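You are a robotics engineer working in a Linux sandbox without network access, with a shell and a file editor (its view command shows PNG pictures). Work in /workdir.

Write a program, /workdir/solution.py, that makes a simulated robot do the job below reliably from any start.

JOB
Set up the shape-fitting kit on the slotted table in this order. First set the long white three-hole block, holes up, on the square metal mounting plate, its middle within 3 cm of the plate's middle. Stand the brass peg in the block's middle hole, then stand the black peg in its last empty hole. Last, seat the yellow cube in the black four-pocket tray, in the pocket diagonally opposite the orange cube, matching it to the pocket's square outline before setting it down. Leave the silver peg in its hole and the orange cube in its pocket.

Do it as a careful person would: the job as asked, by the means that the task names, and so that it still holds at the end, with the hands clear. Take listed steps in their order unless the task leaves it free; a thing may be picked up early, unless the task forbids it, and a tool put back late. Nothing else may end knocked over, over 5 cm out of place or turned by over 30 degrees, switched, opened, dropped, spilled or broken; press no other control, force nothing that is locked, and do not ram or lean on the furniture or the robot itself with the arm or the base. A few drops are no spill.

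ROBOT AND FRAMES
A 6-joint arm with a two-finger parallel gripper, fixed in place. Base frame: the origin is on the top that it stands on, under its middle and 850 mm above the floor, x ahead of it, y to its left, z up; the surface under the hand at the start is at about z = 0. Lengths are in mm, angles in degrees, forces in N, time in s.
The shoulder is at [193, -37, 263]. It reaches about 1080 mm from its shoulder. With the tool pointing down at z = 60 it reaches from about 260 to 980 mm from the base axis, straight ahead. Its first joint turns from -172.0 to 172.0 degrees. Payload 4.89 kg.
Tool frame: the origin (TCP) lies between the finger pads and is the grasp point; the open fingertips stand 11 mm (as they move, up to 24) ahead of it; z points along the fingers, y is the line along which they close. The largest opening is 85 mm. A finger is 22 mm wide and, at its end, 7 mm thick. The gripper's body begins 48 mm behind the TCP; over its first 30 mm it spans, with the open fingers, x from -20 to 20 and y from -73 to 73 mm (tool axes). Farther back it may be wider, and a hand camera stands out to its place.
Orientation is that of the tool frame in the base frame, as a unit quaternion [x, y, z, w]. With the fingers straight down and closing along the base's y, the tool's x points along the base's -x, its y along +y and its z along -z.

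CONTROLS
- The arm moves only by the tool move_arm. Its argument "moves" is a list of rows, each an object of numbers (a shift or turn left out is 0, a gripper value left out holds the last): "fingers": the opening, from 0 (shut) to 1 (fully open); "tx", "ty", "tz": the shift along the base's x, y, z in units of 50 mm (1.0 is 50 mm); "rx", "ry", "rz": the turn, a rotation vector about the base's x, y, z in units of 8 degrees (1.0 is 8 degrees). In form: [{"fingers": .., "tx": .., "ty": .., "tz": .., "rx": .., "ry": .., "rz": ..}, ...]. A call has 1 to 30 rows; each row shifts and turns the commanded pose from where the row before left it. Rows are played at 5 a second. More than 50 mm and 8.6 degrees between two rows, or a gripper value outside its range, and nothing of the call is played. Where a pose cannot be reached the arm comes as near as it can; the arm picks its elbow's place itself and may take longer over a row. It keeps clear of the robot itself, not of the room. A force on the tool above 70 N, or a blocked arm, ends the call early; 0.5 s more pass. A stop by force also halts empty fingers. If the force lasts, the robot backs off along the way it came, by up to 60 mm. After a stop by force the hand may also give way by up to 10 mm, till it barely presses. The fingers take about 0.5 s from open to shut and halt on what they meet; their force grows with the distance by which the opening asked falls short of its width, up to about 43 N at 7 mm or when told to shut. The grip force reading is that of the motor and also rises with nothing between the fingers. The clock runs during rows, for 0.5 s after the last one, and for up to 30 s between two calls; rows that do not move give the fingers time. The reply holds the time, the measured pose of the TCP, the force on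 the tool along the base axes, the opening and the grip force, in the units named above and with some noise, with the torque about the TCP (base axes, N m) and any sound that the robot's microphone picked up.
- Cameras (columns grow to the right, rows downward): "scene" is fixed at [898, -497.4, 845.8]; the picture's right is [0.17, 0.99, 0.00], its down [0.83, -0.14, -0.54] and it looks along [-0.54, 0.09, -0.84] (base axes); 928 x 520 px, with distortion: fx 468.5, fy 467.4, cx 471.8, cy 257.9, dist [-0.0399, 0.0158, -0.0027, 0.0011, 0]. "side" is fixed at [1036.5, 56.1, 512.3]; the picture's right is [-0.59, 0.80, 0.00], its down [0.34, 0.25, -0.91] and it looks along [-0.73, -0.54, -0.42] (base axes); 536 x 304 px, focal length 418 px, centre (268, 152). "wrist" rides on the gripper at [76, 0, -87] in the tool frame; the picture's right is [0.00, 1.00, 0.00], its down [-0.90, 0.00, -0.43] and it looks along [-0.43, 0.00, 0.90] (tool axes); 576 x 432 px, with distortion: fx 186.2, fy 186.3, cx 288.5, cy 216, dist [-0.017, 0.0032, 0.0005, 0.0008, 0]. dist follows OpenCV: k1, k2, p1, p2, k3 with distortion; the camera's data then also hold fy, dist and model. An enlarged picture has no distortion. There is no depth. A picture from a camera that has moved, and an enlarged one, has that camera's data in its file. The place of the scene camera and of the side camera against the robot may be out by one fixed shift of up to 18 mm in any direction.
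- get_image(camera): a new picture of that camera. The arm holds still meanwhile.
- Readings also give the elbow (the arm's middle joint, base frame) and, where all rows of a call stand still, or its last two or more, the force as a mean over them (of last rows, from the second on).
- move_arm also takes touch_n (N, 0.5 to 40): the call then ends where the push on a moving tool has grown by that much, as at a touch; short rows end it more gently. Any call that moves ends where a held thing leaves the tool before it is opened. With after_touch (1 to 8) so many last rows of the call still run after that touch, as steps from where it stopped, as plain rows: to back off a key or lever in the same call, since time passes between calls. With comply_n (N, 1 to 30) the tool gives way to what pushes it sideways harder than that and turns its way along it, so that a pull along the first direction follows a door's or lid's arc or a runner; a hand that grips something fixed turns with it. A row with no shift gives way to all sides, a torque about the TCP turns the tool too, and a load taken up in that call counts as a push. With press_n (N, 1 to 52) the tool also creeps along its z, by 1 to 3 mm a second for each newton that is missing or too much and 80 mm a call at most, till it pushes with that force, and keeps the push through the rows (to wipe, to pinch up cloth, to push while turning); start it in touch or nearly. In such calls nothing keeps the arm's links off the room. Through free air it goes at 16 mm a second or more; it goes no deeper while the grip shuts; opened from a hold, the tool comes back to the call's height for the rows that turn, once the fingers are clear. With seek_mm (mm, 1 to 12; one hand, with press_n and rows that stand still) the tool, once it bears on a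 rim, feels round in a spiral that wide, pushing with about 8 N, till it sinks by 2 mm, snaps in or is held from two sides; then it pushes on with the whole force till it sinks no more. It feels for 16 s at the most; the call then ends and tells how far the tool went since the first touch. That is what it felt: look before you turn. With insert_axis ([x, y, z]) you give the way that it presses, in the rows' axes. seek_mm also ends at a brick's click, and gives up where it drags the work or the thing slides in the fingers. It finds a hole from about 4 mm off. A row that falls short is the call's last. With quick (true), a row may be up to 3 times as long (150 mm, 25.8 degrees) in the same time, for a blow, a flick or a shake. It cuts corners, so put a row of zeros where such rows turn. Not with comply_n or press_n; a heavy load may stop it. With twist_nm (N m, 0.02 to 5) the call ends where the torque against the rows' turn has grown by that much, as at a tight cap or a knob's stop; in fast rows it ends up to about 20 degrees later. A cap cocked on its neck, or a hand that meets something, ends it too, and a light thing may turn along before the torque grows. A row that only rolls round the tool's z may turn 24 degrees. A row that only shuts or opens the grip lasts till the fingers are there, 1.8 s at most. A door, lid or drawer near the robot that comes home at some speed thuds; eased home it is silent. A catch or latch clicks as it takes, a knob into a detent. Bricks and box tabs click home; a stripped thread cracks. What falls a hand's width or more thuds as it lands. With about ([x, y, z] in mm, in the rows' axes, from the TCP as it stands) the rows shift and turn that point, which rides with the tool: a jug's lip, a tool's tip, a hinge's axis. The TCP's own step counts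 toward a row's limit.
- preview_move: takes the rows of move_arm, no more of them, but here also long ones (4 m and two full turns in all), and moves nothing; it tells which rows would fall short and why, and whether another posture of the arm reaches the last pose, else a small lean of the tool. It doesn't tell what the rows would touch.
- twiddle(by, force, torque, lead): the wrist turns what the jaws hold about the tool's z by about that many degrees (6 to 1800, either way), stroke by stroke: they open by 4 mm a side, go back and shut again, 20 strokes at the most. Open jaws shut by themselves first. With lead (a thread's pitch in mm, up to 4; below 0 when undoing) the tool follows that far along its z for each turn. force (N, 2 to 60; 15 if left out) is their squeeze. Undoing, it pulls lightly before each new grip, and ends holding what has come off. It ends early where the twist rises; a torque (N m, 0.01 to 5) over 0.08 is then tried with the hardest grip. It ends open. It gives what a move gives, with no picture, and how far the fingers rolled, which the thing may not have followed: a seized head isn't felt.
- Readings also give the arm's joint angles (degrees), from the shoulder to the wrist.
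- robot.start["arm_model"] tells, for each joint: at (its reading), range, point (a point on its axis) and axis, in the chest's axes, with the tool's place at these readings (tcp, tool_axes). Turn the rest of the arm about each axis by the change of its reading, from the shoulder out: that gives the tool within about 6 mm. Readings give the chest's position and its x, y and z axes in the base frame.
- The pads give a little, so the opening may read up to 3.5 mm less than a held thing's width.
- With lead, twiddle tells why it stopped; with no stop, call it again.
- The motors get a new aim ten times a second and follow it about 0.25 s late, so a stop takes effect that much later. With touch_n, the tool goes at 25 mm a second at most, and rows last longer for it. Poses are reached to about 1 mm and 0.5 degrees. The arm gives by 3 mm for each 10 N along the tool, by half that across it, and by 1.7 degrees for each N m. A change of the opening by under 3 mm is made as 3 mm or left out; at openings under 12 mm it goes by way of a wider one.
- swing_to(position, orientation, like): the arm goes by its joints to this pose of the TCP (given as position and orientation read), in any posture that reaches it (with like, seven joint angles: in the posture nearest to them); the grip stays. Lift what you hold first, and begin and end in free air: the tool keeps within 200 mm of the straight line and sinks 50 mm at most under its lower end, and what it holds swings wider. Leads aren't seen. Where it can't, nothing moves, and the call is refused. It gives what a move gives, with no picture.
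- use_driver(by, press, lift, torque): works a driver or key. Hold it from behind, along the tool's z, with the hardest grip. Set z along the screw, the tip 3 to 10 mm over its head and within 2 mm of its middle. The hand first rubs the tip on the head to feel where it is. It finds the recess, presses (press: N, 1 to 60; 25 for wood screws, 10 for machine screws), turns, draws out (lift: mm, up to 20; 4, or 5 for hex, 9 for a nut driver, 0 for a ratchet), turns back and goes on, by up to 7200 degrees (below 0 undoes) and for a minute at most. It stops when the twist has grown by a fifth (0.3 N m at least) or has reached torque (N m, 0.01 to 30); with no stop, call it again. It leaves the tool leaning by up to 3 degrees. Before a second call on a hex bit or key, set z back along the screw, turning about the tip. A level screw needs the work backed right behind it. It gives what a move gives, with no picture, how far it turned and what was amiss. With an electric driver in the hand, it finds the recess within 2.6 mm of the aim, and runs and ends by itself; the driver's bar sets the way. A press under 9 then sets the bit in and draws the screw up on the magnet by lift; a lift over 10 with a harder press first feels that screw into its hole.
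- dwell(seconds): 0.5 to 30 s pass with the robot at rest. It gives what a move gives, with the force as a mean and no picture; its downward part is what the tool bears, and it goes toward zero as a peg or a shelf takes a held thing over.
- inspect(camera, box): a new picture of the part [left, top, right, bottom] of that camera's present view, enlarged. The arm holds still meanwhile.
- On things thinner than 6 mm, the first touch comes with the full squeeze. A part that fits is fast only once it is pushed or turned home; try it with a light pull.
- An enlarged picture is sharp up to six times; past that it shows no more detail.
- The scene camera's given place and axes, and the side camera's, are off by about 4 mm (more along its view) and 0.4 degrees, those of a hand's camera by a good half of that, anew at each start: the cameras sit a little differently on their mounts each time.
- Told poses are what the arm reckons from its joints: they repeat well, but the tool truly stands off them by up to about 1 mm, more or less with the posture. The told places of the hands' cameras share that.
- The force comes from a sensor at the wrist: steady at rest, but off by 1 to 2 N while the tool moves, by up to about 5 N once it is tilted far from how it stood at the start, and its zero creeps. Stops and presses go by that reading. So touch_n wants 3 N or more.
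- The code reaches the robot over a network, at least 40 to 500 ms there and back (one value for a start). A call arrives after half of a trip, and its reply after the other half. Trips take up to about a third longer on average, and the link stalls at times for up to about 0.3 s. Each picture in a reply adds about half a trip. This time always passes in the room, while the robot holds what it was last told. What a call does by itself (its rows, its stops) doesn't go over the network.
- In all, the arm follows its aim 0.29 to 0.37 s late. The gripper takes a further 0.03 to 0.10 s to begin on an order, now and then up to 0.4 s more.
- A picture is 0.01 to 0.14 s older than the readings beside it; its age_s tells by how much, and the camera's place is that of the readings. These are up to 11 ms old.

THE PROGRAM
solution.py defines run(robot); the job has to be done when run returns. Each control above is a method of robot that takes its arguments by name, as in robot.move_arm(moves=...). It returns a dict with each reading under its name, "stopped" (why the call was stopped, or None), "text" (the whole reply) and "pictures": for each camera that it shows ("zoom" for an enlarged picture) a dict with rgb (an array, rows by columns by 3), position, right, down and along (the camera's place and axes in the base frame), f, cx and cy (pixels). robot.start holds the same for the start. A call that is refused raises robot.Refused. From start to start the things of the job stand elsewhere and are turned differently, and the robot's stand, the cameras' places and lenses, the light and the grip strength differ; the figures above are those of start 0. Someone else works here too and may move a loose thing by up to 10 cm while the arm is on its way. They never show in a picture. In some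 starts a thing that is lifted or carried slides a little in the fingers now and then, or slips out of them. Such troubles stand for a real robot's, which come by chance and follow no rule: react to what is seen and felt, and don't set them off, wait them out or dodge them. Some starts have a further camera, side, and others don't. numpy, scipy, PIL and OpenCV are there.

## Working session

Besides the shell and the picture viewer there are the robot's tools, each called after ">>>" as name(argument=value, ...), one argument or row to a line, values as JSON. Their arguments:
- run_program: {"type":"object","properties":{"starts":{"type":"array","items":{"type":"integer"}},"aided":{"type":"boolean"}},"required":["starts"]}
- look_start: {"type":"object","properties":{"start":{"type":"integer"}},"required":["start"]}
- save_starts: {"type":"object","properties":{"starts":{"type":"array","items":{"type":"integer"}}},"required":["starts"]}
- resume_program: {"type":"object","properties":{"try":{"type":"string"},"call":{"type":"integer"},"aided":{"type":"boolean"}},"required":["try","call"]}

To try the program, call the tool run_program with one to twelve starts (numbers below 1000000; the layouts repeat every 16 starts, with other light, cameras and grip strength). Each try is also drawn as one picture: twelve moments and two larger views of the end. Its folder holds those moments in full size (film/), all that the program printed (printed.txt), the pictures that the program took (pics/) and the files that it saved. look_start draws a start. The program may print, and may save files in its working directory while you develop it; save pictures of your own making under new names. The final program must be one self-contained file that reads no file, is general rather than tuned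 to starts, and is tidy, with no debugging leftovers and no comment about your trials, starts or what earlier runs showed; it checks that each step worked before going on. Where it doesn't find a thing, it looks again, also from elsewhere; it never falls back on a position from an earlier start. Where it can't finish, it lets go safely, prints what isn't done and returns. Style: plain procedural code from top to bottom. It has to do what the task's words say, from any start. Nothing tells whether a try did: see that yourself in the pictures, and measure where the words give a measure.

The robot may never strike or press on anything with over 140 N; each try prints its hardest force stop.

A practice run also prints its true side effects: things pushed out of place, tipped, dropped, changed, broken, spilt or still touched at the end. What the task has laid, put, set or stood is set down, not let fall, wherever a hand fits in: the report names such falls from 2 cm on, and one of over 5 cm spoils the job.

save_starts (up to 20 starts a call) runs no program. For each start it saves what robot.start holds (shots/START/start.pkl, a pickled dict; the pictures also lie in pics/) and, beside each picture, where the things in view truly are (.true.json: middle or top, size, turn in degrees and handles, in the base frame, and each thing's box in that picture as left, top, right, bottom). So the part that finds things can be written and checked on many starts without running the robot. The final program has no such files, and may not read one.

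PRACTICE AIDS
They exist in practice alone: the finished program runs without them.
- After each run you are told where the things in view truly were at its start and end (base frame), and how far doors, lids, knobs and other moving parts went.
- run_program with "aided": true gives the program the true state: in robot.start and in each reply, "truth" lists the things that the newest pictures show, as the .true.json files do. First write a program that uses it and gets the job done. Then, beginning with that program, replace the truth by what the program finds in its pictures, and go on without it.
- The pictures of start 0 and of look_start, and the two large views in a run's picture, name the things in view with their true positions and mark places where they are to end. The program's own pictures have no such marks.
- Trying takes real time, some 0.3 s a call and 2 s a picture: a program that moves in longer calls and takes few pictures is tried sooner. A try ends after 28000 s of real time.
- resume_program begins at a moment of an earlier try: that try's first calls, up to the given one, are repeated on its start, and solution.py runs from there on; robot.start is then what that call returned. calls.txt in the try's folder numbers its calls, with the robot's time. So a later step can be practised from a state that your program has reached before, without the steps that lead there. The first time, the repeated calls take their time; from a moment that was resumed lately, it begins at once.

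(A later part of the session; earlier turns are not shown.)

```bash
cd /workdir; ls; wc -l src/*.py; cat build.sh; cat src/a_model.py
```

```text
a.pkl
aided1.py
b.pkl
build.sh
cand_v2.py
cand_v3.py
close.pkl
dev.py
devhook.py
good_v1.py
mont.py
o0.txt
o1.txt
o2.txt
pics
runs
shots
show.sh
solution.py
src
src_v1
src_v2
src_v3
start0
stock_419.pkl
t1.py
t10.py
t11.py
t2.py
t20.py
t21.py
t22.py
t23.py
t24.py
t25.py
t26.py
t27.py
t28.py
t29.py
t3.py
t30.py
t31.py
t32.py
t33.py
t34.py
t35.py
t36.py
t37.py
t38.py
t39.py
t4.py
t5.py
t6.py
t7.py
t8.py
t9.py
util.py
v1_dev.py
v2_dev.py
v3_looking.py
  230 src/a_model.py
  223 src/b_vision.py
  206 src/c_motion.py
  210 src/d_looking.py
  308 src/e_job.py
 1177 total
#!/bin/bash
cd /workdir; cat src/*.py > solution.py; [ "$1" = final ] || cat devhook.py >> solution.py; python -m pyflakes solution.py 2>/dev/null; python -c "import ast;ast.parse(open('solution.py').read())"; wc -l solution.py
"""Set up the shape-fitting kit: block onto the plate, brass peg, black peg, yellow cube.

Everything is found with the wrist camera, by matching edge models of the parts to its pictures.
Lengths are in mm and angles in degrees. A hand pose is [x, y, z, yaw, tilt]: the fingers always
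close along a level line, and tilt leans them about that line.
"""
import cv2
import numpy as np
from scipy.spatial.transform import Rotation

X, Y, Z = np.eye(3)

# The parts: shape, size, edge rounding, colour, and how deep their holes or pockets are.
PARTS = {
    "plate": dict(shape="plate", size=(200, 190, 15), round=0.0, colour=None, depth=0),
    "block": dict(shape="block", size=(140, 60, 30), round=1.5, colour="white", depth=25),
    "tray": dict(shape="tray", size=(124, 124, 18), round=0.3, colour="black", depth=14),
    "feeder": dict(shape="feeder", size=(136, 103, 149), round=0.0, colour=None),  # the opening in its top
    "yellow cube": dict(shape="cube", size=(50, 50, 50), round=0.6, colour="yellow"),
    "orange cube": dict(shape="cube", size=(50, 50, 50), round=0.6, colour="orange"),
    "spare cube": dict(shape="cube", size=(50, 50, 50), round=0.6, colour=None),
    "brass peg": dict(shape="peg", size=(20, 20, 60), round=1.2, colour="yellow"),
    "black peg": dict(shape="peg", size=(20, 20, 60), round=1.2, colour="black"),
    "silver peg": dict(shape="peg", size=(20, 20, 60), round=1.2, colour=None),
}
# Where things sit in their holder, from its middle. The block's +x end and the tray's
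# (+x, +y) pocket are the ones to be filled.
SEATS = {
    "block": ("plate", (0, 0, 22.5)),
    "silver peg": ("block", (-45, 0, 20)),
    "brass peg": ("block", (0, 0, 20)),
    "black peg": ("block", (45, 0, 20)),
    "orange cube": ("tray", (-29.5, -29.5, 20)),
    "yellow cube": ("tray", (29.5, 29.5, 20)),
}
STEPS = ("block", "silver peg", "brass peg", "black peg", "yellow cube")  # the silver peg only if it falls out
FITTED = {"block": "silver peg", "tray": "orange cube"}  # what each holder has in it from the start
PLATE_HOLES = [(0, 0, 11.8), (55, 0, 2.8), (-55, 0, 2.8)] + [(x, y, 3.8) for x in (-47, 47) for y in (-47, 47)]
PLATE_SCREWS = [(x, y) for x in (-85, 85) for y in (-75, 75)]
CELL = 2.5  # the grain of the maps that the table is searched in
HOVER = 70.0  # how far the hand comes straight down to a part
STILL = dict(tx=0.0)

# The robot: where its first two joints cross, its links, and the slab that it stands on.
SHOULDER = np.array([60.0, 0.0, 263.0])
TOOL_LENGTH, WRIST_LENGTH, WRIST_OFFSET, ARM_REACH = 242.0, 100.0, 133.3, 808.0
BASE_RANGE, ROLL_LIMIT = (-108.0, 165.0), 165.0
SLAB = (np.array([18.0, -50.0, 50.0]), np.eye(3), np.array([140.0, 175.0, 50.0]))


# ---------------------------------------------------------------- geometry

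def wrap(angle, period=360.0):
    return (angle + period / 2) % period - period / 2


def heading(angle):
    return np.array([np.cos(np.radians(angle)), np.sin(np.radians(angle)), 0.0])


def angle_of(vector):
    return np.degrees(np.arctan2(vector[1], vector[0]))


def unit(vectors):
    return vectors / np.maximum(np.linalg.norm(vectors, axis=-1, keepdims=True), 1e-9)


def turn(yaw, pitch=0.0):
    return Rotation.from_euler("ZY", [yaw, pitch], degrees=True).as_matrix()


def tool_axes(pose):
    return turn(pose[3], 180.0 - pose[4])


def thing_at(name, centre, axes):
    return dict(name=name, centre=np.array(centre, float), axes=axes, score=0.0)


def seated(name, holder):
    """The part as it stands in its seat in that holder."""
    return thing_at(name, holder["centre"] + holder["axes"] @ SEATS[name][1], holder["axes"])


def sits_in(thing, holder, play=4):
    off = thing["centre"] - seated(thing["name"], holder)["centre"]
    return (np.hypot(*off[:2]) < (20 if holder["name"] == "plate" else play) and abs(off[2]) < play
            and abs(thing["axes"][:, 2] @ holder["axes"][:, 2]) > 0.99)


def lowest_point(thing):
    part, up = PARTS[thing["name"]], abs(thing["axes"][2])
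    if part["shape"] == "peg":
        up = np.array([np.hypot(up[0], up[1]), 0, up[2]])
    return thing["centre"][2] - up @ part["size"] / 2


def box_of(thing):
    return thing["centre"], thing["axes"], np.array(PARTS[thing["name"]]["size"]) / 2


def raised(pose, height):
    return pose + np.array([0, 0, height, 0, 0])


def finger_tip(gap):
    """How far the fingertips stand ahead of the grasp point at this opening."""
    return np.sqrt(57.0 ** 2 - (gap / 2 - 6) ** 2) - 33.0


def gripper_spans(gap):
    """The gripper as boxes in the tool frame: (low corner, high corner), the camera last."""
    tip, inner = finger_tip(gap), gap / 2
    side = [((-11, inner, tip - 8), (11, inner + 7, tip)),
            ((-11, inner, tip - 34), (11, inner + 14, tip - 8)),
            ((-19, inner, tip - 44), (19, inner + 16, tip - 34)),
            ((-19, inner / 2, -100), (19, min(inner + 40, 75), tip - 44))]
    spans = [(np.array(low) * (1, sign, 1), np.array(high) * (1, sign, 1)) for low, high in side for sign in (1, -1)]
    return spans + [(np.array(low), np.array(high)) for low, high in (
        ((-20, -68, -100), (20, 68, -62)), ((-20, -35, -62), (20, 35, -48)), ((-38, -38, -200), (38, 38, -95)),
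        ((-57, -18, -130), (-38, 18, -82)), ((38, -18, -135), (100, 18, -80)))]


def gripper_boxes(position, axes, gap):
    return [(position + axes @ (low + high) / 2, axes, abs(high - low) / 2) for low, high in gripper_spans(gap)]


def surface_points(low, high):
    lines = [np.linspace(a, b, 2 + int(abs(b - a) / 15)) for a, b in zip(low, high)]
    grid = np.stack(np.meshgrid(*lines), -1).reshape(-1, 3)
    return grid[(np.isclose(grid, low) | np.isclose(grid, high)).any(1)]


def box_distance(points, box):
    """Distance from each point to a box; below zero inside it."""
    beyond = abs((points - box[0]) @ box[1]) - box[2]
    return np.linalg.norm(np.maximum(beyond, 0), axis=-1) + np.minimum(beyond.max(-1), 0)


def hidden(points, eye, boxes):
    """Which points lie behind one of the boxes, seen from the eye."""
    covered = np.zeros(len(points), bool)
    for centre, axes, half in boxes:
        start, way = (eye - centre) @ axes, (points - eye) @ axes + 1e-9
        first, second = (-half - start) / way, (half - start) / way
        enter, leave = np.minimum(first, second).max(1), np.maximum(first, second).min(1)
        covered |= (enter < leave) & (enter < 0.99) & (leave > 0)
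    return covered


# ---------------------------------------------------------------- edge models
# An edge sample is four rows: its place, its direction and the normals of its two faces.

def straight_edge(start, end, first, second, step):
    start, end = np.array(start, float), np.array(end, float)
    count = max(2, int(np.linalg.norm(end - start) / step))
    return [(start + (end - start) * share, unit(end - start), first, second)
            for share in (np.arange(count) + 1.0) / (count + 1)]


def round_edge(centre, radius, face, outward, step):
    count = max(8, int(2 * np.pi * radius / step))
    return [(np.array(centre) + radius * heading(a), heading(a + 90), face, outward * heading(a))
            for a in np.arange(count) * 360.0 / count]


def box_edges(half, step):
    edges = []
    for along, first, second in ((X, Y, Z), (Y, X, Z), (Z, X, Y)):
        for a in (first, -first):
            for b in (second, -second):
                edges += straight_edge(half * (a + b - along), half * (a + b + along), a, b, step)
    return edges


def pocket_edges(centre, half, step):
    edges = []
    for out, along in ((X, Y), (-X, Y), (Y, X), (-Y, X)):
        edges += straight_edge(centre + half * (out - along), centre + half * (out + along), Z, Z, step)
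    return edges


def edge_model(part):
    """Edge samples of a part in its own frame, each with the radius that it is rounded by."""
    half = np.array(part["size"]) / 2
    core, top, inner = half - part["round"], half[2] * Z, []
    if part["shape"] == "peg":
        outer = round_edge(core[2] * Z, core[0], Z, 1, 1.5) + round_edge(-core[2] * Z, core[0], -Z, 1, 1.5)
    else:
        outer = box_edges(core, 2.5 if part["shape"] == "cube" else 5.0)
    if part["shape"] in ("plate", "feeder"):
        outer = [edge for edge in outer if edge[3][2] > 0.5]
    if part["shape"] == "plate":
        for x, y, radius in PLATE_HOLES:
            inner += round_edge(top + (x, y, 0), radius, Z, 0, 1.5)
    if part["shape"] == "block":
        for x in (-45, 0, 45):
            inner += round_edge(top + x * X, 11, Z, 0, 1.5)
    if part["shape"] == "tray":
        for x in (-29.5, 29.5):
            for y in (-29.5, 29.5):
                inner += pocket_edges(top + (x, y, 0), 26.5, 7.0)
    return np.array(outer + inner), np.array([part["round"]] * len(outer) + [0.0] * len(inner))


EDGE_MODELS = {name: edge_model(part) for name, part in PARTS.items()}


def outline(thing, eye):
    """Points and directions of the thing's edges that face the eye."""
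    edges, rounding = EDGE_MODELS[thing["name"]]
    part = PARTS[thing["name"]]
    eye = (eye - thing["centre"]) @ thing["axes"]
    points, directions, first, second = edges.transpose(1, 0, 2)
    sees_first, sees_second = [((eye - points) * face).sum(1) > 0 for face in (first, second)]
    between, across = unit(first + second), unit(np.cross(directions, eye - points))
    across *= np.sign((across * between).sum(1, keepdims=True))
    points = points + rounding[:, None] * np.where((sees_first & sees_second)[:, None], between, across)
    points, directions = points[sees_first | sees_second], directions[sees_first | sees_second]
    radius, away = part["size"][0] / 2, np.hypot(eye[0], eye[1])
    if part["shape"] == "peg" and away > 1.5 * radius:
        spread = np.degrees(np.arccos(radius / away))
        count = int(np.interp(away / np.linalg.norm(eye), (0, 0.6), (4, 28)))
        for sign in (1, -1):
            flank = radius * heading(angle_of(eye) + sign * spread) + np.linspace(-28, 28, count)[:, None] * Z
            points, directions = np.vstack([points, flank]), np.vstack([directions, np.tile(Z, (count, 1))])
    return thing["centre"] + points @ thing["axes"].T, directions @ thing["axes"].T
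```

```bash
cd /workdir; cat src/b_vision.py
```

```text
# ---------------------------------------------------------------- pictures

def make_view(picture, correction, covers):
    """A picture with its colour layers, its calibrated camera and the boxes that are in its way."""
    image = cv2.GaussianBlur(picture["rgb"].astype(np.float32), (0, 0), 0.7)
    hue, saturation, _ = cv2.split(cv2.cvtColor(image / 255, cv2.COLOR_RGB2HSV))
    light = image.mean(2)
    light = light / max(np.percentile(light, 80), 1.0)
    vivid, pale = np.interp(saturation, (0.33, 0.5), (0, 1)), np.interp(saturation, (0.35, 0.55), (1, 0))
    colours = dict(yellow=vivid * np.interp(hue, (31, 36, 62, 72), (0, 1, 1, 0)),
                   orange=vivid * np.interp(hue, (13, 18, 31, 36), (0, 1, 1, 0)),
                   black=pale * np.interp(light, (0.38, 0.6), (1, 0)),
                   white=pale * np.interp(light, (0.55, 0.85), (0, 1)))
    view = dict(image=image, colours={name: layer.astype(np.float32) for name, layer in colours.items()},
                eye=np.array(picture["position"], float),
                axes=unit(np.array([picture["right"], picture["down"], picture["along"]], float)),
                focal=np.array([picture["f"], picture.get("fy", picture["f"])]),
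                middle=np.array([picture["cx"], picture["cy"]]) - 0.5,
                distortion=picture.get("dist", (0, 0, 0, 0, 0)), covers=covers)
    return shifted_view(view, correction)


def shifted_view(view, change):
    """The view with its camera shifted and turned, both along the camera's own axes."""
    return dict(view, eye=view["eye"] + change[:3] @ view["axes"],
                axes=Rotation.from_rotvec(change[3:]).as_matrix().T @ view["axes"])


def project(view, points):
    local = (points - view["eye"]) @ view["axes"].T
    depth = np.maximum(local[..., 2], 1.0)
    x, y = np.clip(local[..., 0] / depth, -3, 3), np.clip(local[..., 1] / depth, -3, 3)
    k1, k2, p1, p2, k3 = view["distortion"]
    r2 = x * x + y * y
    gain = 1 + r2 * (k1 + r2 * (k2 + r2 * k3))
    bent = np.stack([x * gain + 2 * p1 * x * y + p2 * (r2 + 2 * x * x),
                     y * gain + 2 * p2 * x * y + p1 * (r2 + 2 * y * y)], -1)
    return view["middle"] + view["focal"] * bent


def in_picture(view, pixels, margin=3):
    return ((pixels > margin) & (pixels < np.array(view["image"].shape[1::-1]) - 1 - margin)).all(-1)


def sample(image, pixels):
    return cv2.remap(image, pixels.astype(np.float32), None, cv2.INTER_LINEAR, borderMode=cv2.BORDER_REPLICATE)


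# ---------------------------------------------------------------- fitting a part to pictures

def match_edges(view, thing, reach, covers):
    """For each visible model edge point: how far off the picture's edge is, in mm across it.

    Returns the points, the directions in space that those distances are measured along, the
    distances, the size of a pixel there, and whether an edge was found at all.
    """
    points, directions = outline(thing, view["eye"])
    keep = in_picture(view, project(view, points)) & ~hidden(points, view["eye"], view["covers"] + covers)
    points, directions = points[keep], directions[keep]
    if len(points) < 6:
        return np.zeros((0, 3)), np.zeros((0, 3)), np.zeros(0), np.zeros(0), np.zeros(0, bool)
    across = unit(np.cross(directions, points - view["eye"]))
    pixels = project(view, points)
    along = unit(project(view, points + 0.5 * directions) - pixels)
    normal = along[:, ::-1] * (1, -1)
    per_mm = ((project(view, points + 0.5 * across) - pixels) * normal).sum(1) * 2
    normal, pixel = normal * np.sign(per_mm)[:, None], 1 / np.maximum(abs(per_mm), 1e-3)
    span = max(2.0, reach / np.median(pixel))
    steps = np.arange(-int(span) - 2, int(span) + 3)
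    line = pixels[:, None] + steps[:, None] * normal[:, None]
    before, at, after = [sample(view["image"], line + side * along[:, None]) for side in (-1, 0, 1)]
    profile = (before + at + after) / 3
    slope = np.linalg.norm(profile[:, 2:] - profile[:, :-2], axis=2)
    sideways = np.linalg.norm(after - before, axis=2)[:, 1:-1]
    contrast = slope / (np.linalg.norm(profile[:, 1:-1], axis=2) + 60)
    peak = (slope[:, 1:-1] >= slope[:, 2:]) & (slope[:, 1:-1] > slope[:, :-2])
    peak &= (contrast[:, 1:-1] > 0.035) & (sideways[:, 1:-1] < 0.5 * slope[:, 1:-1])
    merit = peak * np.sqrt(np.minimum(contrast[:, 1:-1], 0.4)) * np.exp(-(steps[2:-2] / span) ** 2)
    rows, best = np.arange(len(points)), merit.argmax(1)
    left, centre, right = [slope[rows, best + k] for k in range(3)]
    fine = np.clip(0.5 * (right - left) / np.maximum(2 * centre - left - right, 1e-6), -0.5, 0.5)
    return points, across, (steps[best + 2] + fine) * pixel, pixel, merit[rows, best] > 0


def fit(thing, views, freedom, frame=np.eye(3), covers=(), reach=6.0, calibrate=False):
    """Move the thing till its edges lie on those of the pictures, and score the match from 0 to 1.

    freedom gives how far it may be expected to shift along and turn about each axis of the frame.
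    With calibrate, the camera's place on the hand is fitted too and returned as "correction".
    """
    spread = np.r_[freedom[:3], np.radians(freedom[3:]), np.r_[4, 4, 8, [0.008] * 3] * calibrate] + 1e-6
    total = np.zeros(12)
    for window in reach * np.array([1, 0.7, 0.5, 0.3, 0.2, 0.15, 0.1]):
        rows, errors, pixels = [], [], []
        for view in views:
            view = shifted_view(view, total[6:])
            points, across, error, pixel, found = match_edges(view, thing, max(window, 1.0), list(covers))
            rows.append(np.hstack([across @ frame, np.cross(points - thing["centre"], across) @ frame,
                                   -across @ view["axes"].T,
                                   -np.cross(points - view["eye"], across) @ view["axes"].T])[found])
            errors.append(error[found])
            pixels.append(pixel[found])
        rows, errors, pixels = np.vstack(rows), np.concatenate(errors), np.concatenate(pixels)
        change, noise = np.zeros(12), np.maximum(0.6, 1.5 * pixels)
        for width in (0.8, 0.5, 0.3, 0.2):
            misfit = (errors - rows @ change) / np.maximum(width * window, 0.6 * noise)
            weighted = rows.T / (1 + misfit ** 2) ** 2 / noise ** 2
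            change = np.linalg.solve(weighted @ rows + np.diag(spread ** -2), weighted @ errors - total / spread ** 2)
        total += change
        thing = dict(thing, centre=thing["centre"] + frame @ change[:3],
                     axes=Rotation.from_rotvec(frame @ change[3:6]).as_matrix() @ thing["axes"])
    views = [shifted_view(view, total[6:]) for view in views]
    return dict(thing, score=match_score(thing, views, covers), correction=total[6:])


def match_score(thing, views, covers=()):
    """The share of the thing's visible edges that the pictures show, less if its colour is wrong."""
    hits, tints, part = [], [], PARTS[thing["name"]]
    spots = np.array([(x, y, z) for x in (-0.3, 0.3) for y in (-0.35, 0.35) for z in (0, 0.4)]) * part["size"]
    spots = thing["centre"] + spots * (0.5 if part["shape"] == "peg" else 1) @ thing["axes"].T
    for view in views:
        _, _, error, pixel, found = match_edges(view, thing, 1.0, list(covers))
        hits += list(found & (abs(error) < np.maximum(0.7, pixel)))
        shown = in_picture(view, project(view, spots)) & ~hidden(spots, view["eye"], view["covers"] + list(covers))
        if part["colour"] and shown.any():
            tints += list(sample(view["colours"][part["colour"]], project(view, spots[shown])[None])[0])
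    tint = min(1.0, np.mean(tints) / 0.6) if tints else 1.0
    return sum(hits) / max(len(hits), 0.25 * len(EDGE_MODELS[thing["name"]][0])) * tint


# ---------------------------------------------------------------- searching the table

def level_grid(corner, shape, cell, height):
    columns, rows = np.meshgrid(*[corner[k] + cell * (np.arange(shape[k]) + 0.5) for k in (0, 1)])
    return np.dstack([columns, rows, np.full(rows.shape, float(height))])


def top_view(views, corner, shape, height, colour):
    """What the pictures agree on in a level plane: edge directions (as doubled angles) and a colour."""
    coarse = level_grid(corner, shape // 4, 4 * CELL, height)
    sums = np.zeros((*shape[::-1], 4), np.float32)
    for view in views:
        pixels = project(view, coarse)
        weight = in_picture(view, pixels) * np.maximum(unit(view["eye"] - coarse)[..., 2] - 0.55, 0) ** 2
        weight[weight > 0] *= ~hidden(coarse[weight > 0], view["eye"], view["covers"])
        weight = cv2.erode(weight.astype(np.float32), np.ones((3, 3), np.uint8))
        left, top, width, depth = cv2.boundingRect((weight > 0).astype(np.uint8))
        if min(width, depth) < 2:
            continue
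        pixels, weight = [cv2.resize(layer[top:top + depth, left:left + width], None, fx=4, fy=4)
                          for layer in (pixels, weight)]
        blur = 0.4 * CELL * view["focal"][0] / max(view["eye"][2] - height, 100)
        flat = np.log(sample(cv2.GaussianBlur(view["image"], (0, 0), blur), pixels) + 25)
        dx, dy = cv2.Sobel(flat, cv2.CV_32F, 1, 0) / 8, cv2.Sobel(flat, cv2.CV_32F, 0, 1) / 8
        power = (dx * dx + dy * dy).sum(2) + 0.004
        tint = sample(view["colours"][colour], pixels) if colour else 0 * power
        layers = np.dstack([(dy * dy - dx * dx).sum(2) / power, -2 * (dx * dy).sum(2) / power, tint, 1 + 0 * tint])
        sums[4 * top:4 * (top + depth), 4 * left:4 * (left + width)] += layers * weight[..., None]
    return sums[..., :3] / (sums[..., 3:] + 0.02)


def bare_spots(views, marks):
    """Places among the marks where the pictures show bare table, with no slot or other edge close by."""
    corner, shape = marks.min(0), 4 * (1 + (np.ptp(marks, axis=0) / (4 * CELL)).astype(int))
    edges = np.linalg.norm(top_view(views, corner, shape, 0.0, None)[..., :2], axis=-1)
    edges = cv2.dilate(edges, cv2.getStructuringElement(cv2.MORPH_ELLIPSE, (9, 9)))
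    among = cv2.fillConvexPoly(np.zeros_like(edges), cv2.convexHull(((marks - corner) / CELL).astype(np.int32)), 1)
    return level_grid(corner, shape, CELL, 0.0)[(among > 0) & (edges < max(0.2, np.percentile(edges, 10)))][::5]


def template(name, axes):
    """The part seen from straight above, as weights for the edge layers and the colour layer."""
    points, directions = outline(thing_at(name, (0, 0, 0), axes), 1e5 * Z)
    level = (abs(directions[:, 2]) < 0.5) & (points[:, 2] > -1)
    points, directions = points[level], directions[level]
    radius = int(np.linalg.norm(points[:, :2], axis=1).max() / CELL) + 6
    columns, rows = (np.round(points[:, :2] / CELL).astype(int) + radius).T
    angles = 2 * np.arctan2(directions[:, 1], directions[:, 0])
    layers = np.zeros((2 * radius + 1, 2 * radius + 1, 3), np.float32)
    np.add.at(layers, (rows, columns), np.c_[np.cos(angles), np.sin(angles), 0 * angles] / len(points))
    inside = np.zeros(layers.shape[:2], np.uint8)
    cv2.fillConvexPoly(inside, cv2.convexHull(np.c_[columns, rows].astype(np.int32)), 1)
    around = cv2.dilate(inside, np.ones((9, 9), np.uint8)) - cv2.dilate(inside, np.ones((3, 3), np.uint8))
    layers[..., 2] = 0.6 * (inside / inside.sum() - around / around.sum())
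    return layers


def search(name, views, middle, span, floor=0.0, lying=False, tries=4, covers=(), earlier=()):
    """Places within span of the middle where the pictures show the part on that floor, the best first.

    Edges that the earlier pictures show too do not count.
    """
    part = PARTS[name]
    height, length = part["size"][0 if lying else 2], max(part["size"])
    period, step = (180, 10) if lying else dict(peg=(1, 1), cube=(90, 10), tray=(90, 5)).get(part["shape"], (180, 4))
    turns = [turn(yaw, 90 * lying) for yaw in range(0, period, step)]
    shape = np.full(2, 4 * int((2 * span + length + 40) / (4 * CELL)))
    corner = middle[:2] - CELL * shape / 2
    plane = corner, shape, floor + (height / 2 if lying else height), part["colour"]
    layers = top_view(views, *plane) - top_view(earlier, *plane)
    scores = np.array([sum(cv2.filter2D(layers[..., k], -1, weights[..., k], borderType=cv2.BORDER_CONSTANT)
                           for k in range(3 if part["colour"] else 2))
                       for weights in (template(name, axes) for axes in turns)])
    best, places, found = scores.max(0), level_grid(corner, shape, CELL, floor + height / 2), []
    best[abs(places - middle)[..., :2].max(-1) > span] = -1
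    for box in covers:
        best[box_distance(places - (height / 2 - 5) * Z, box) < 0] = -1
    for _ in range(tries):
        row, column = np.unravel_index(best.argmax(), best.shape)
        guess = thing_at(name, places[row, column], turns[scores[:, row, column].argmax()])
        near = sorted([view for view in views if faces(view, guess["centre"])],
                      key=lambda view: np.linalg.norm(view["eye"] - guess["centre"]))[:4]
        if near and best[row, column] > 0.1:
            guess = fit(guess, near, (8, 8, 0, 0, 0, 8), covers=covers)
            found.append(dict(guess, merit=guess["score"] + 0.5 * best[row, column]))
        best[np.linalg.norm(places - places[row, column], axis=-1) < max(25, 0.4 * length)] = -1
    return sorted(found, key=lambda thing: -thing["merit"])


def faces(view, point):
    return in_picture(view, project(view, point)) and not hidden(point[None], view["eye"], view["covers"])[0]
```

```bash
cd /workdir; cat src/c_motion.py src/d_looking.py
```

```text
# ---------------------------------------------------------------- what is where
# The state holds the robot, its last reading, the camera's calibration, the parts as last seen,
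# the other things on the table, and the held part (in the tool frame).

def hand_of(state):
    reading = state["reading"]
    return np.array(reading["position"], float), Rotation.from_quat(reading["orientation"]).as_matrix()


def pose_of(state):
    position, axes = hand_of(state)
    return unwound(np.r_[position, angle_of(axes[:, 1]) - 90, np.degrees(np.arctan2(-axes[2, 0], -axes[2, 2]))])


def in_tool_frame(state, thing):
    position, axes = hand_of(state)
    return thing_at(thing["name"], (thing["centre"] - position) @ axes, axes.T @ thing["axes"])


def held_thing(state):
    (position, axes), held = hand_of(state), state["held"]
    return thing_at(held["name"], position + axes @ held["centre"], axes @ held["axes"])


def in_seat(state, name):
    thing, holder = state["things"].get(name), state["things"].get(SEATS[name][0])
    return bool(thing and holder and not (state["held"] and state["held"]["name"] == name) and sits_in(thing, holder))


def riders(state, holder):
    """The parts that sit in their seats in a loose holder, and so go where it goes."""
    return [name for name in SEATS if SEATS[name][0] == holder and holder in FITTED and in_seat(state, name)]


def remember(state, thing):
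    for name in riders(state, thing["name"]):
        state["things"][name] = seated(name, thing)
    state["things"][thing["name"]] = thing


def obstacles(state, *without):
    """Boxes for all that is known to stand on the table, but for the named parts and the held one."""
    if state["held"]:
        without += (state["held"]["name"], *riders(state, state["held"]["name"]))
    return state["clutter"] + [box_of(thing) for name, thing in state["things"].items() if name not in without]


# ---------------------------------------------------------------- reach and room

def posture(pose):
    """The arm at a hand pose: its first and last joints' angles, its stretch and its wrist joints' places."""
    axes = tool_axes(pose)
    outer = pose[:3] - TOOL_LENGTH * axes[:, 2]
    radius = max(np.hypot(*(outer - SHOULDER)[:2]), WRIST_OFFSET)
    base = angle_of(outer - SHOULDER) - np.degrees(np.arcsin(WRIST_OFFSET / radius))
    link = unit(np.cross(axes[:, 2], heading(base + 90)))
    middle = outer - WRIST_LENGTH * link
    inner = middle - WRIST_OFFSET * heading(base + 90)
    return dict(base=base, roll=np.degrees(np.arctan2(np.cross(axes[:, 0], link) @ axes[:, 2], -link @ axes[:, 0])),
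                radius=radius, stretch=np.linalg.norm(inner - SHOULDER), wrist=np.array([outer, middle, inner]))


def unwound(pose):
    """The pose with its yaw counted so that going to it keeps the last joint within its range."""
    arm = posture(pose)
    yaw = arm["base"] - arm["roll"]
    return np.r_[pose[:3], yaw + wrap(pose[3] - yaw), pose[4]]


def reachable(pose):
    arm = posture(pose)
    return (BASE_RANGE[0] < arm["base"] < BASE_RANGE[1] and abs(arm["roll"]) < ROLL_LIMIT
            and arm["stretch"] < ARM_REACH and arm["radius"] > 220)


def within_reach(pose):
    """The pose, drawn toward the base and swung round it as far as the arm's limits ask."""
    pose = np.array(pose, float)
    for _ in range(100):
        if posture(pose)["stretch"] < ARM_REACH:
            break
        pose[:2] -= 4 * heading(angle_of(pose[:3] - SHOULDER))[:2]
    swing = np.clip(posture(pose)["base"], *BASE_RANGE) - posture(pose)["base"]
    return np.r_[SHOULDER + turn(swing) @ (pose[:3] - SHOULDER), pose[3] + swing, pose[4]]


def hand_points(*gaps):
    return np.vstack([surface_points(low, high) for gap in gaps for low, high in gripper_spans(gap)])


def room(pose, points, boxes):
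    """How far the hand's points and the wrist stay from each box, and last from the table."""
    points, wrist = pose[:3] + points @ tool_axes(pose).T, posture(pose)["wrist"]
    gaps = [min(box_distance(points, box).min() if box_distance(pose[:3], box) < 260 else 99.0,
                box_distance(wrist, box).min() - 62) for box in boxes]
    return np.array(gaps + [min(points[:, 2].min(), wrist[:, 2].min() - 62)])


def arc(start, goal, height, bulge=0, step=38):
    """Poses from above the start to above the goal, on a curve round the robot's base."""
    ends = [np.r_[np.hypot(*(pose[:3] - SHOULDER)[:2]), angle_of(pose[:3] - SHOULDER), max(pose[2], height), pose[3:]]
            for pose in (start, goal)]
    count = 2 + int((np.linalg.norm(goal[:2] - start[:2]) + abs(bulge) + abs(goal[3:] - start[3:]).sum()) / step)
    return [within_reach(np.r_[(SHOULDER + (radius + bulge * np.sin(phase)) * heading(bearing))[:2], z, yaw, tilt])
            for (radius, bearing, z, yaw, tilt), phase in zip(np.linspace(*ends, count), np.linspace(0, np.pi, count))]


def route(state, goal):
    """A way to above the goal. An empty hand goes over everything; a part is carried low, clear of other things."""
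    start, goal, held = pose_of(state), unwound(goal), state["held"]
    if not held:
        return arc(start, goal, 200)
    half = box_of(held)[2]
    points = np.vstack([hand_points(2 * half[1]), held["centre"] + surface_points(-half, half) @ held["axes"].T])
    boxes, shunned = obstacles(state) + state["doubtful"], obstacles(state, "plate", SEATS[held["name"]][0])
    far, options = np.linalg.norm(goal[:2] - start[:2]) > 100, []
    unseen = state["tallest"] if far else 12.0  # how high a thing may stand that is not among the boxes
    if held["name"] == "block" and unseen < 100:  # a higher fall could throw the silver peg out
        unseen = 30 + abs(held["centre"][0]) / 2
    for bulge in (0, 70, -70, 140, -140) if far else (0,):
        height = 60.0 if held["name"] == "block" else 80.0
        for _ in range(12):
            path = arc(start, goal, height, bulge, 19)
            gaps = np.array([room(pose, points, boxes) for pose in path])
            lack = max(14 - gaps[:, :-1].min(), unseen + 14 - gaps[:, -1].min())
            if lack < 1:
                break
            height += lack + 1
        near = sum(np.maximum(70 - box_distance(np.array(path)[:, :3] * (1, 1, 0), box), 0).sum() for box in shunned)
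        options.append((height + abs(bulge) / 4 + near / 10, path))
    return min(options, key=lambda option: option[0])[1]


def best_pose(state, options, gaps, *without):
    """Of (pose, cost) options, the best one that the arm can come down to with room to spare, or None."""
    points, boxes, ranked = hand_points(*gaps), obstacles(state, *without), []
    for pose, cost in options:
        if reachable(pose) and reachable(raised(pose, HOVER)):
            spare = room(pose, points, state["doubtful"] + boxes)
            if spare[len(state["doubtful"]):].min() > 0.5:
                cramped = np.maximum(15 - spare[:-1], 0) ** 2 / 15
                ranked.append((cost + cramped.sum() + abs(posture(pose)["roll"]) / 90, unwound(pose)))
    for _, pose in sorted(ranked, key=lambda option: option[0]):
        path = arc(pose_of(state), pose, 200)[::3] + [raised(pose, HOVER), pose]
        if "fall short" not in state["robot"].preview_move(moves=rows_along(state, path, 500, 90))["text"]:
            return pose
    return None


# ---------------------------------------------------------------- moving

def rows_along(state, path, step, turn_step=7):
    (position, axes), last, rows = hand_of(state), pose_of(state), []
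    for goal in path:
        count = 1 + int(max(np.linalg.norm(goal[:3] - last[:3]) / step, abs(goal[3:] - last[3:]).sum() / turn_step))
        for pose in np.linspace(last, goal, count + 1)[1:]:
            spin = np.degrees(Rotation.from_matrix(tool_axes(pose) @ axes.T).as_rotvec())
            values = np.r_[(pose[:3] - position) / 50, spin / 8]
            rows.append(dict(zip(("tx", "ty", "tz", "rx", "ry", "rz"), values.tolist())))
            position, axes = pose[:3], tool_axes(pose)
        last = goal
    return rows


def play(state, rows, **feel):
    """Play the rows and tell whether what was felt for ended them. Any other stop, or a lost part, is raised."""
    for first in range(0, len(rows), 30):
        reading = state["reading"] = state["robot"].move_arm(moves=rows[first:first + 30], **feel)
        if state["held"] and reading["finger_gap"] < PARTS[state["held"]["name"]]["size"][1] - 8:
            lost = held_thing(state)
            state["held"] = None
            remember(state, thing_at(lost["name"], (*lost["centre"][:2], box_of(lost)[2][2]),
                                     turn(angle_of(lost["axes"][:, 1]) - 90)))
            state["reading"] = state["robot"].dwell(seconds=1.5)
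            raise RuntimeError(f"the {lost['name']} slipped out of the fingers")
        if reading["stopped"] and not feel:
            raise RuntimeError(reading["stopped"])
        if reading["stopped"]:
            return True
    return False


def follow(state, path):
    play(state, rows_along(state, path, 20 if state["held"] else 45) + [STILL] * 2)


def travel(state, goal):
    follow(state, route(state, goal))


def lift(state, height):
    count = 1 + int(height / 12)
    play(state, [dict(tz=float(height) / count / 50)] * count + [STILL])


def lower(state, depth, step=2.5):
    """Go straight down by that much at most, and tell whether something was touched."""
    count = 1 + int(abs(depth) / step)
    return play(state, [dict(tz=-float(depth) / count / 50)] * count + [STILL], touch_n=4)


def set_gap(state, gap):
    if abs(state["reading"]["finger_gap"] - gap) > 3:
        play(state, [dict(fingers=gap / 85)] * 3)


# ---------------------------------------------------------------- looking

def take_view(state, things=(), margin=15):
    """A picture from the hand's camera, enlarged round the things if any are given."""
    robot, (position, axes), lens = state["robot"], hand_of(state), state["lens"]
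    covers = gripper_boxes(position, axes, state["reading"]["finger_gap"])[:-1]
    if state["held"]:
        covers.append(box_of(held_thing(state)))
    if not things:
        return make_view(robot.get_image(camera="wrist")["pictures"]["wrist"], state["correction"], covers)
    points = np.vstack([centre + surface_points(-half - margin * (X + Y), half + margin * (X + Y)) @ turned.T
                        for centre, turned, half in map(box_of, things)])
    whole = np.array(lens["image"].shape[1::-1])
    pixels = np.clip(project(lens, (points - position) @ axes), 0, whole)
    size = whole * np.clip(((np.ptp(pixels, axis=0) + 8) / whole).max(), 1 / 6, 1)
    corner = np.clip((pixels.min(0) + pixels.max(0) - size) / 2, 0, whole - size)
    box = [int(value) for value in (*corner, *(corner + size))]
    return make_view(robot.inspect(camera="wrist", box=box)["pictures"]["zoom"], state["correction"], covers)


def view_from_above(state, thing, side, height=200, margin=15, swivel=0):
    """Take the hand over the thing, some way to one side of it, and take a picture of it."""
    centre = thing["centre"]
    bearing, radius = angle_of(centre - SHOULDER), np.hypot(*(centre - SHOULDER)[:2])
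    pose = np.r_[0, 0, height, bearing + swivel, np.interp(radius, (800, 1000), (0, 20))]
    ray, eye = tool_axes(pose) @ (-0.17, 0, 1), pose[:3] + tool_axes(pose) @ state["lens"]["eye"]
    pose[:2] = (centre - eye - ray * (centre - eye)[2] / ray[2] + side * heading(pose[3] + 90))[:2]
    pose[:2] += max(0, 330 - np.hypot(*(pose[:3] - SHOULDER)[:2])) * heading(bearing)[:2]
    travel(state, within_reach(pose))
    set_gap(state, 85)
    return take_view(state, [thing], margin)


def survey(state):
    """Pictures of all the table within reach, round where the scene camera points, and their middle."""
    scene, again, views = state["robot"].start["pictures"]["scene"], state["surveys"] % 2, []
    state["surveys"] += 1
    eye, along = np.array(scene["position"]), np.array(scene["along"])
    aim = angle_of(eye - along * eye[2] / along[2] - SHOULDER)
    rings = ((400, 300, 0, 4), (620, 300, 0, 5), (840, 300, 10, 6), (900, 400, 22, 5))
    for ring, (radius, height, tilt, count) in enumerate(rings):
        lowest = BASE_RANGE[0] + 4 + np.degrees(np.arcsin(WRIST_OFFSET / radius))
        bearings = np.linspace(max(aim - 50 - 15 * again, lowest), aim + 50 + 15 * again, count + 2 * again)
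        for bearing in bearings[::(-1) ** ring]:
            place = SHOULDER + (radius + 40 * again) * heading(bearing)
            travel(state, within_reach(np.r_[place[:2], height - 50 * again, bearing, tilt]))
            views.append(take_view(state))
    return views, SHOULDER + 450 * heading(aim)


def calibrate(state, guess):
    """Fit the plate and the camera's place on the hand together, from pictures taken from several sides."""
    views = [view_from_above(state, guess, 0, height, 25, swivel)
             for swivel, height in ((-120, 260), (-50, 200), (30, 260), (100, 200))]
    follow(state, [raised(pose_of(state), -80)])
    views.append(take_view(state, [guess]))
    fits = []
    for yaw in (0, 90):
        for back in (0, -7, 7):
            change = np.r_[back * Z, 0, 0, 0]
            plate = fit(dict(guess, axes=guess["axes"] @ turn(yaw)), [shifted_view(view, change) for view in views],
                        (8, 8, 0, 0, 0, 5), reach=8, calibrate=True)
            fits.append(dict(plate, correction=plate["correction"] + change))
    return max(fits, key=lambda plate: plate["score"])


def take_stock(state):
    """Find the plate, calibrate on it, and note where the other parts and the things in the way are."""
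    views, middle = survey(state)
    plates = (calibrate(state, guess) for guess in search("plate", views, middle, 800, covers=[SLAB])[:3])
    plate = next((plate for plate in plates if plate["score"] > 0.6), None)
    if plate is None:
        raise LookupError("the mounting plate was not found")
    state["correction"], state["things"]["plate"] = plate["correction"], plate
    views = [shifted_view(view, plate["correction"]) for view in views]
    state["first_views"] = views
    state["clutter"] += [(plate["centre"] + plate["axes"] @ (x, y, 10), plate["axes"], np.array([7, 7, 3]))
                         for x, y in PLATE_SCREWS]
    for feeder in [box for box in search("feeder", views, middle, 800, covers=[SLAB]) if box["merit"] > 0.7][:1]:
        foot, state["tallest"] = feeder["centre"] * (1, 1, 0), 60.0
        state["clutter"].append((foot + 75 * Z, feeder["axes"], np.array([78, 61, 75])))
        state["doubtful"] += [(foot + 50 * Z, feeder["axes"], np.array([125, 61, 50])),
                              (foot + 30 * Z, feeder["axes"], np.array([90, 130, 30]))]
    for name in ("tray", "block", "yellow cube", "brass peg", "black peg"):
        for thing in search(name, views, middle, 800, tries=8, covers=obstacles(state))[:1]:
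            state["things"][name] = thing
    state["clutter"] += [box_of(cube) for cube in search("spare cube", views, middle, 800, tries=8,
                                                         covers=obstacles(state)) if cube["merit"] > 0.8]
    marks = [middle[:2]] + [thing["centre"][:2] for thing in state["things"].values()]
    state["spots"] = bare_spots(views, np.array(marks))


def settle(guess, views, covers, nudges=(0.0,)):
    """Fit a part as resting level, or as leaning if that suits the pictures clearly better."""
    level = max((fit(dict(guess, centre=guess["centre"] + nudge), views, (6, 6, 0, 0, 0, 6), covers=covers)
                 for nudge in nudges), key=lambda thing: thing["score"])
    leaning = fit(level, views, (4, 4, 6, 8, 8, 4), covers=covers)
    return leaning if leaning["score"] > level["score"] + 0.1 and lowest_point(leaning) > -3 else level


def tipped(thing):
    """Guesses for a part that lies askew on something: tipped over each of its top's edges and corners."""
    centre, axes, half = box_of(thing)
    guesses = []
    for way in (heading(angle) for angle in range(0, 360, 45)):
        pivot = centre + axes @ (half * (np.round(way) + Z))
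        swing = Rotation.from_rotvec(axes @ np.cross(way, Z) * 9 / (half @ abs(np.round(way)))).as_matrix()
        guesses += [thing_at(thing["name"], pivot + swing @ (centre - pivot) + up * Z, swing @ axes) for up in (0, 12)]
    return guesses


def fit_contents(holder, names, views, covers):
    """The named parts, each fitted from its seat in the holder."""
    seats = [seated(name, holder) for name in names]
    return [settle(seat, views, covers + [box_of(other) for other in seats + [holder] if other is not seat])
            for seat in seats]


def fit_filled(holder, names, views, covers):
    """The holder, turned the way that suits its contents, and these; one that is out of its seat scores nothing."""
    ways = [dict(holder, axes=holder["axes"] @ turn(yaw))
            for yaw in range(0, 360, 90 if holder["name"] == "tray" else 180)]
    holder, parts = max(((way, fit_contents(way, names, views, covers)) for way in ways),
                        key=lambda option: sum(part["score"] for part in option[1]
                                               if part["score"] > 0.4 and sits_in(part, option[0], 9)))
    guesses = [holder] + [dict(holder, centre=holder["centre"] + (part["centre"] - seat["centre"]) * (1, 1, 0))
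                          for part, seat in zip(parts, (seated(name, holder) for name in names))]
    holder = max((settle(guess, views, covers + [box_of(part) for part in parts]) for guess in guesses),
                 key=lambda thing: thing["score"])
    return holder, [dict(part, score=part["score"] * sits_in(part, holder))
                    for part in fit_contents(holder, names, views, covers)]


def confirm(state, guess, least):
    """Look closely from two sides, and remember the part, with what sits in it, if it is there."""
    name = guess["name"]
    contents = sorted({FITTED[name], *riders(state, name)}) if name in FITTED else []
    views = [view_from_above(state, guess, side, margin=35) for side in (-70, 70)]
    covers = obstacles(state, name, *contents)
    thing, parts = settle(guess, views, covers, (0 * X, 4 * X, -4 * X, 4 * Y, -4 * Y)), []
    if thing["score"] < least and name in ("block", "yellow cube"):
        fits = [fit(tip, views, (6, 6, 6, 8, 8, 5), covers=covers) for tip in tipped(thing)]
        thing = max([thing] + [tip for tip in fits if lowest_point(tip) > -3], key=lambda found: found["score"])
    if contents:
        thing, parts = fit_filled(thing, contents, views, covers)
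    scores = {part["name"]: part["score"] for part in [thing] + parts}
    emptied = name == "block" and state["latest"] and scores[name] > 0.8 and scores["silver peg"] < 0.4
    telling = max(scores.values()) if name == "tray" else scores[name]  # the tray shows less well than its cubes
    if not emptied and (telling < least or min(scores[name], scores[FITTED.get(name, name)]) < 0.4):
        return False
    if emptied and thing["axes"][:, 0] @ state["things"][name]["axes"][:, 0] < 0:
        thing["axes"] = thing["axes"] @ turn(180)
    for part in parts:
        if part["score"] > 0.5 or part["name"] == FITTED[name] and not emptied:
            state["things"][part["name"]] = part
        elif part["name"] != FITTED[name]:
            state["things"][part["name"]] = dict(part, centre=part["centre"] + 25 * Z)
        elif in_seat(state, part["name"]):
            del state["things"][part["name"]]
    state["things"][name], state["latest"] = thing, name
    return True


def candidates(state, name, views, middle, span):
    """Where the part may be: on the table or on a holder, and if it is a peg, standing or lying."""
    covers, places = obstacles(state, name, *riders(state, name)), [(middle, span, 0.0, 8)]
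    for holder in state["things"].values():
        part = PARTS[holder["name"]]
        if "depth" in part and holder["name"] != name and np.linalg.norm(holder["centre"] - middle) < span + 100:
            top = holder["centre"][2] + part["size"][2] / 2
            places += [(holder["centre"], 0.6 * part["size"][0], floor, 3) for floor in {top, top - part["depth"]}]
    earlier = state["first_views"] if name == "silver peg" else ()  # grey on grey, it only shows as a change
    found = [guess for centre, reach, floor, tries in places for lying in {False, PARTS[name]["shape"] == "peg"}
             for guess in search(name, views, centre, reach, floor, lying, tries, covers, earlier)]
    return sorted([guess for guess in found if guess["score"] > 0.15], key=lambda guess: -guess["merit"])[:4]


def locate(state, name):
    """Find the part afresh: where it was last seen, else round about there, else anywhere on the table."""
    last = state["things"].get(name)
    if last:
        if confirm(state, last, 0.65):
            return
        views = [view_from_above(state, dict(last, centre=last["centre"] + out * heading(angle_of(last["centre"]))),
                                 side, 260, 170) for out, side in ((-70, 90), (70, 90), (70, -90), (-70, -90))]
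        if any(confirm(state, guess, 0.6) for guess in candidates(state, name, views, last["centre"], 230)):
            return
    if not any(confirm(state, guess, 0.55) for guess in candidates(state, name, *survey(state), 800)):
        raise LookupError(f"the {name} was not found")


def measure_grip(state, view):
    """Fit the held part in the picture, and note its new place if it has slid or swung in the fingers."""
    thing, view = held_thing(state), dict(view, covers=view["covers"][:-1])
    position, axes = hand_of(state)
    frame, pads = turn(pose_of(state)[3]), position + 11 * axes[:, 2]
    seen = fit(thing, [view], (0.5, 0.6, 3, 0, 1, 0.5), frame, reach=3)
    swung = np.degrees(Rotation.from_matrix(seen["axes"] @ thing["axes"].T).magnitude())
    if seen["score"] < 0.8 or np.linalg.norm(seen["centre"] - thing["centre"]) > 2 or swung > 2:
        swings = [frame @ turn(0, angle) @ frame.T for angle in (0, -7, 7, -16, 16, -28, 28)]
        guesses = [thing_at(thing["name"], pads + swing @ (thing["centre"] - pads) - drop * Z, swing @ thing["axes"])
                   for swing in swings for drop in (0, 5, 10, 16)]
        fits = [fit(guess, [view], (1.5, 0.6, 4, 0, 4, 0.5), frame, reach=4) for guess in guesses]
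        seen = max([dict(seen, score=seen["score"] + 0.03)] + fits, key=lambda found: found["score"])
        if seen["score"] < 0.5:
            return state["held"]
        state["held"] = in_tool_frame(state, seen)
    return in_tool_frame(state, seen)
```

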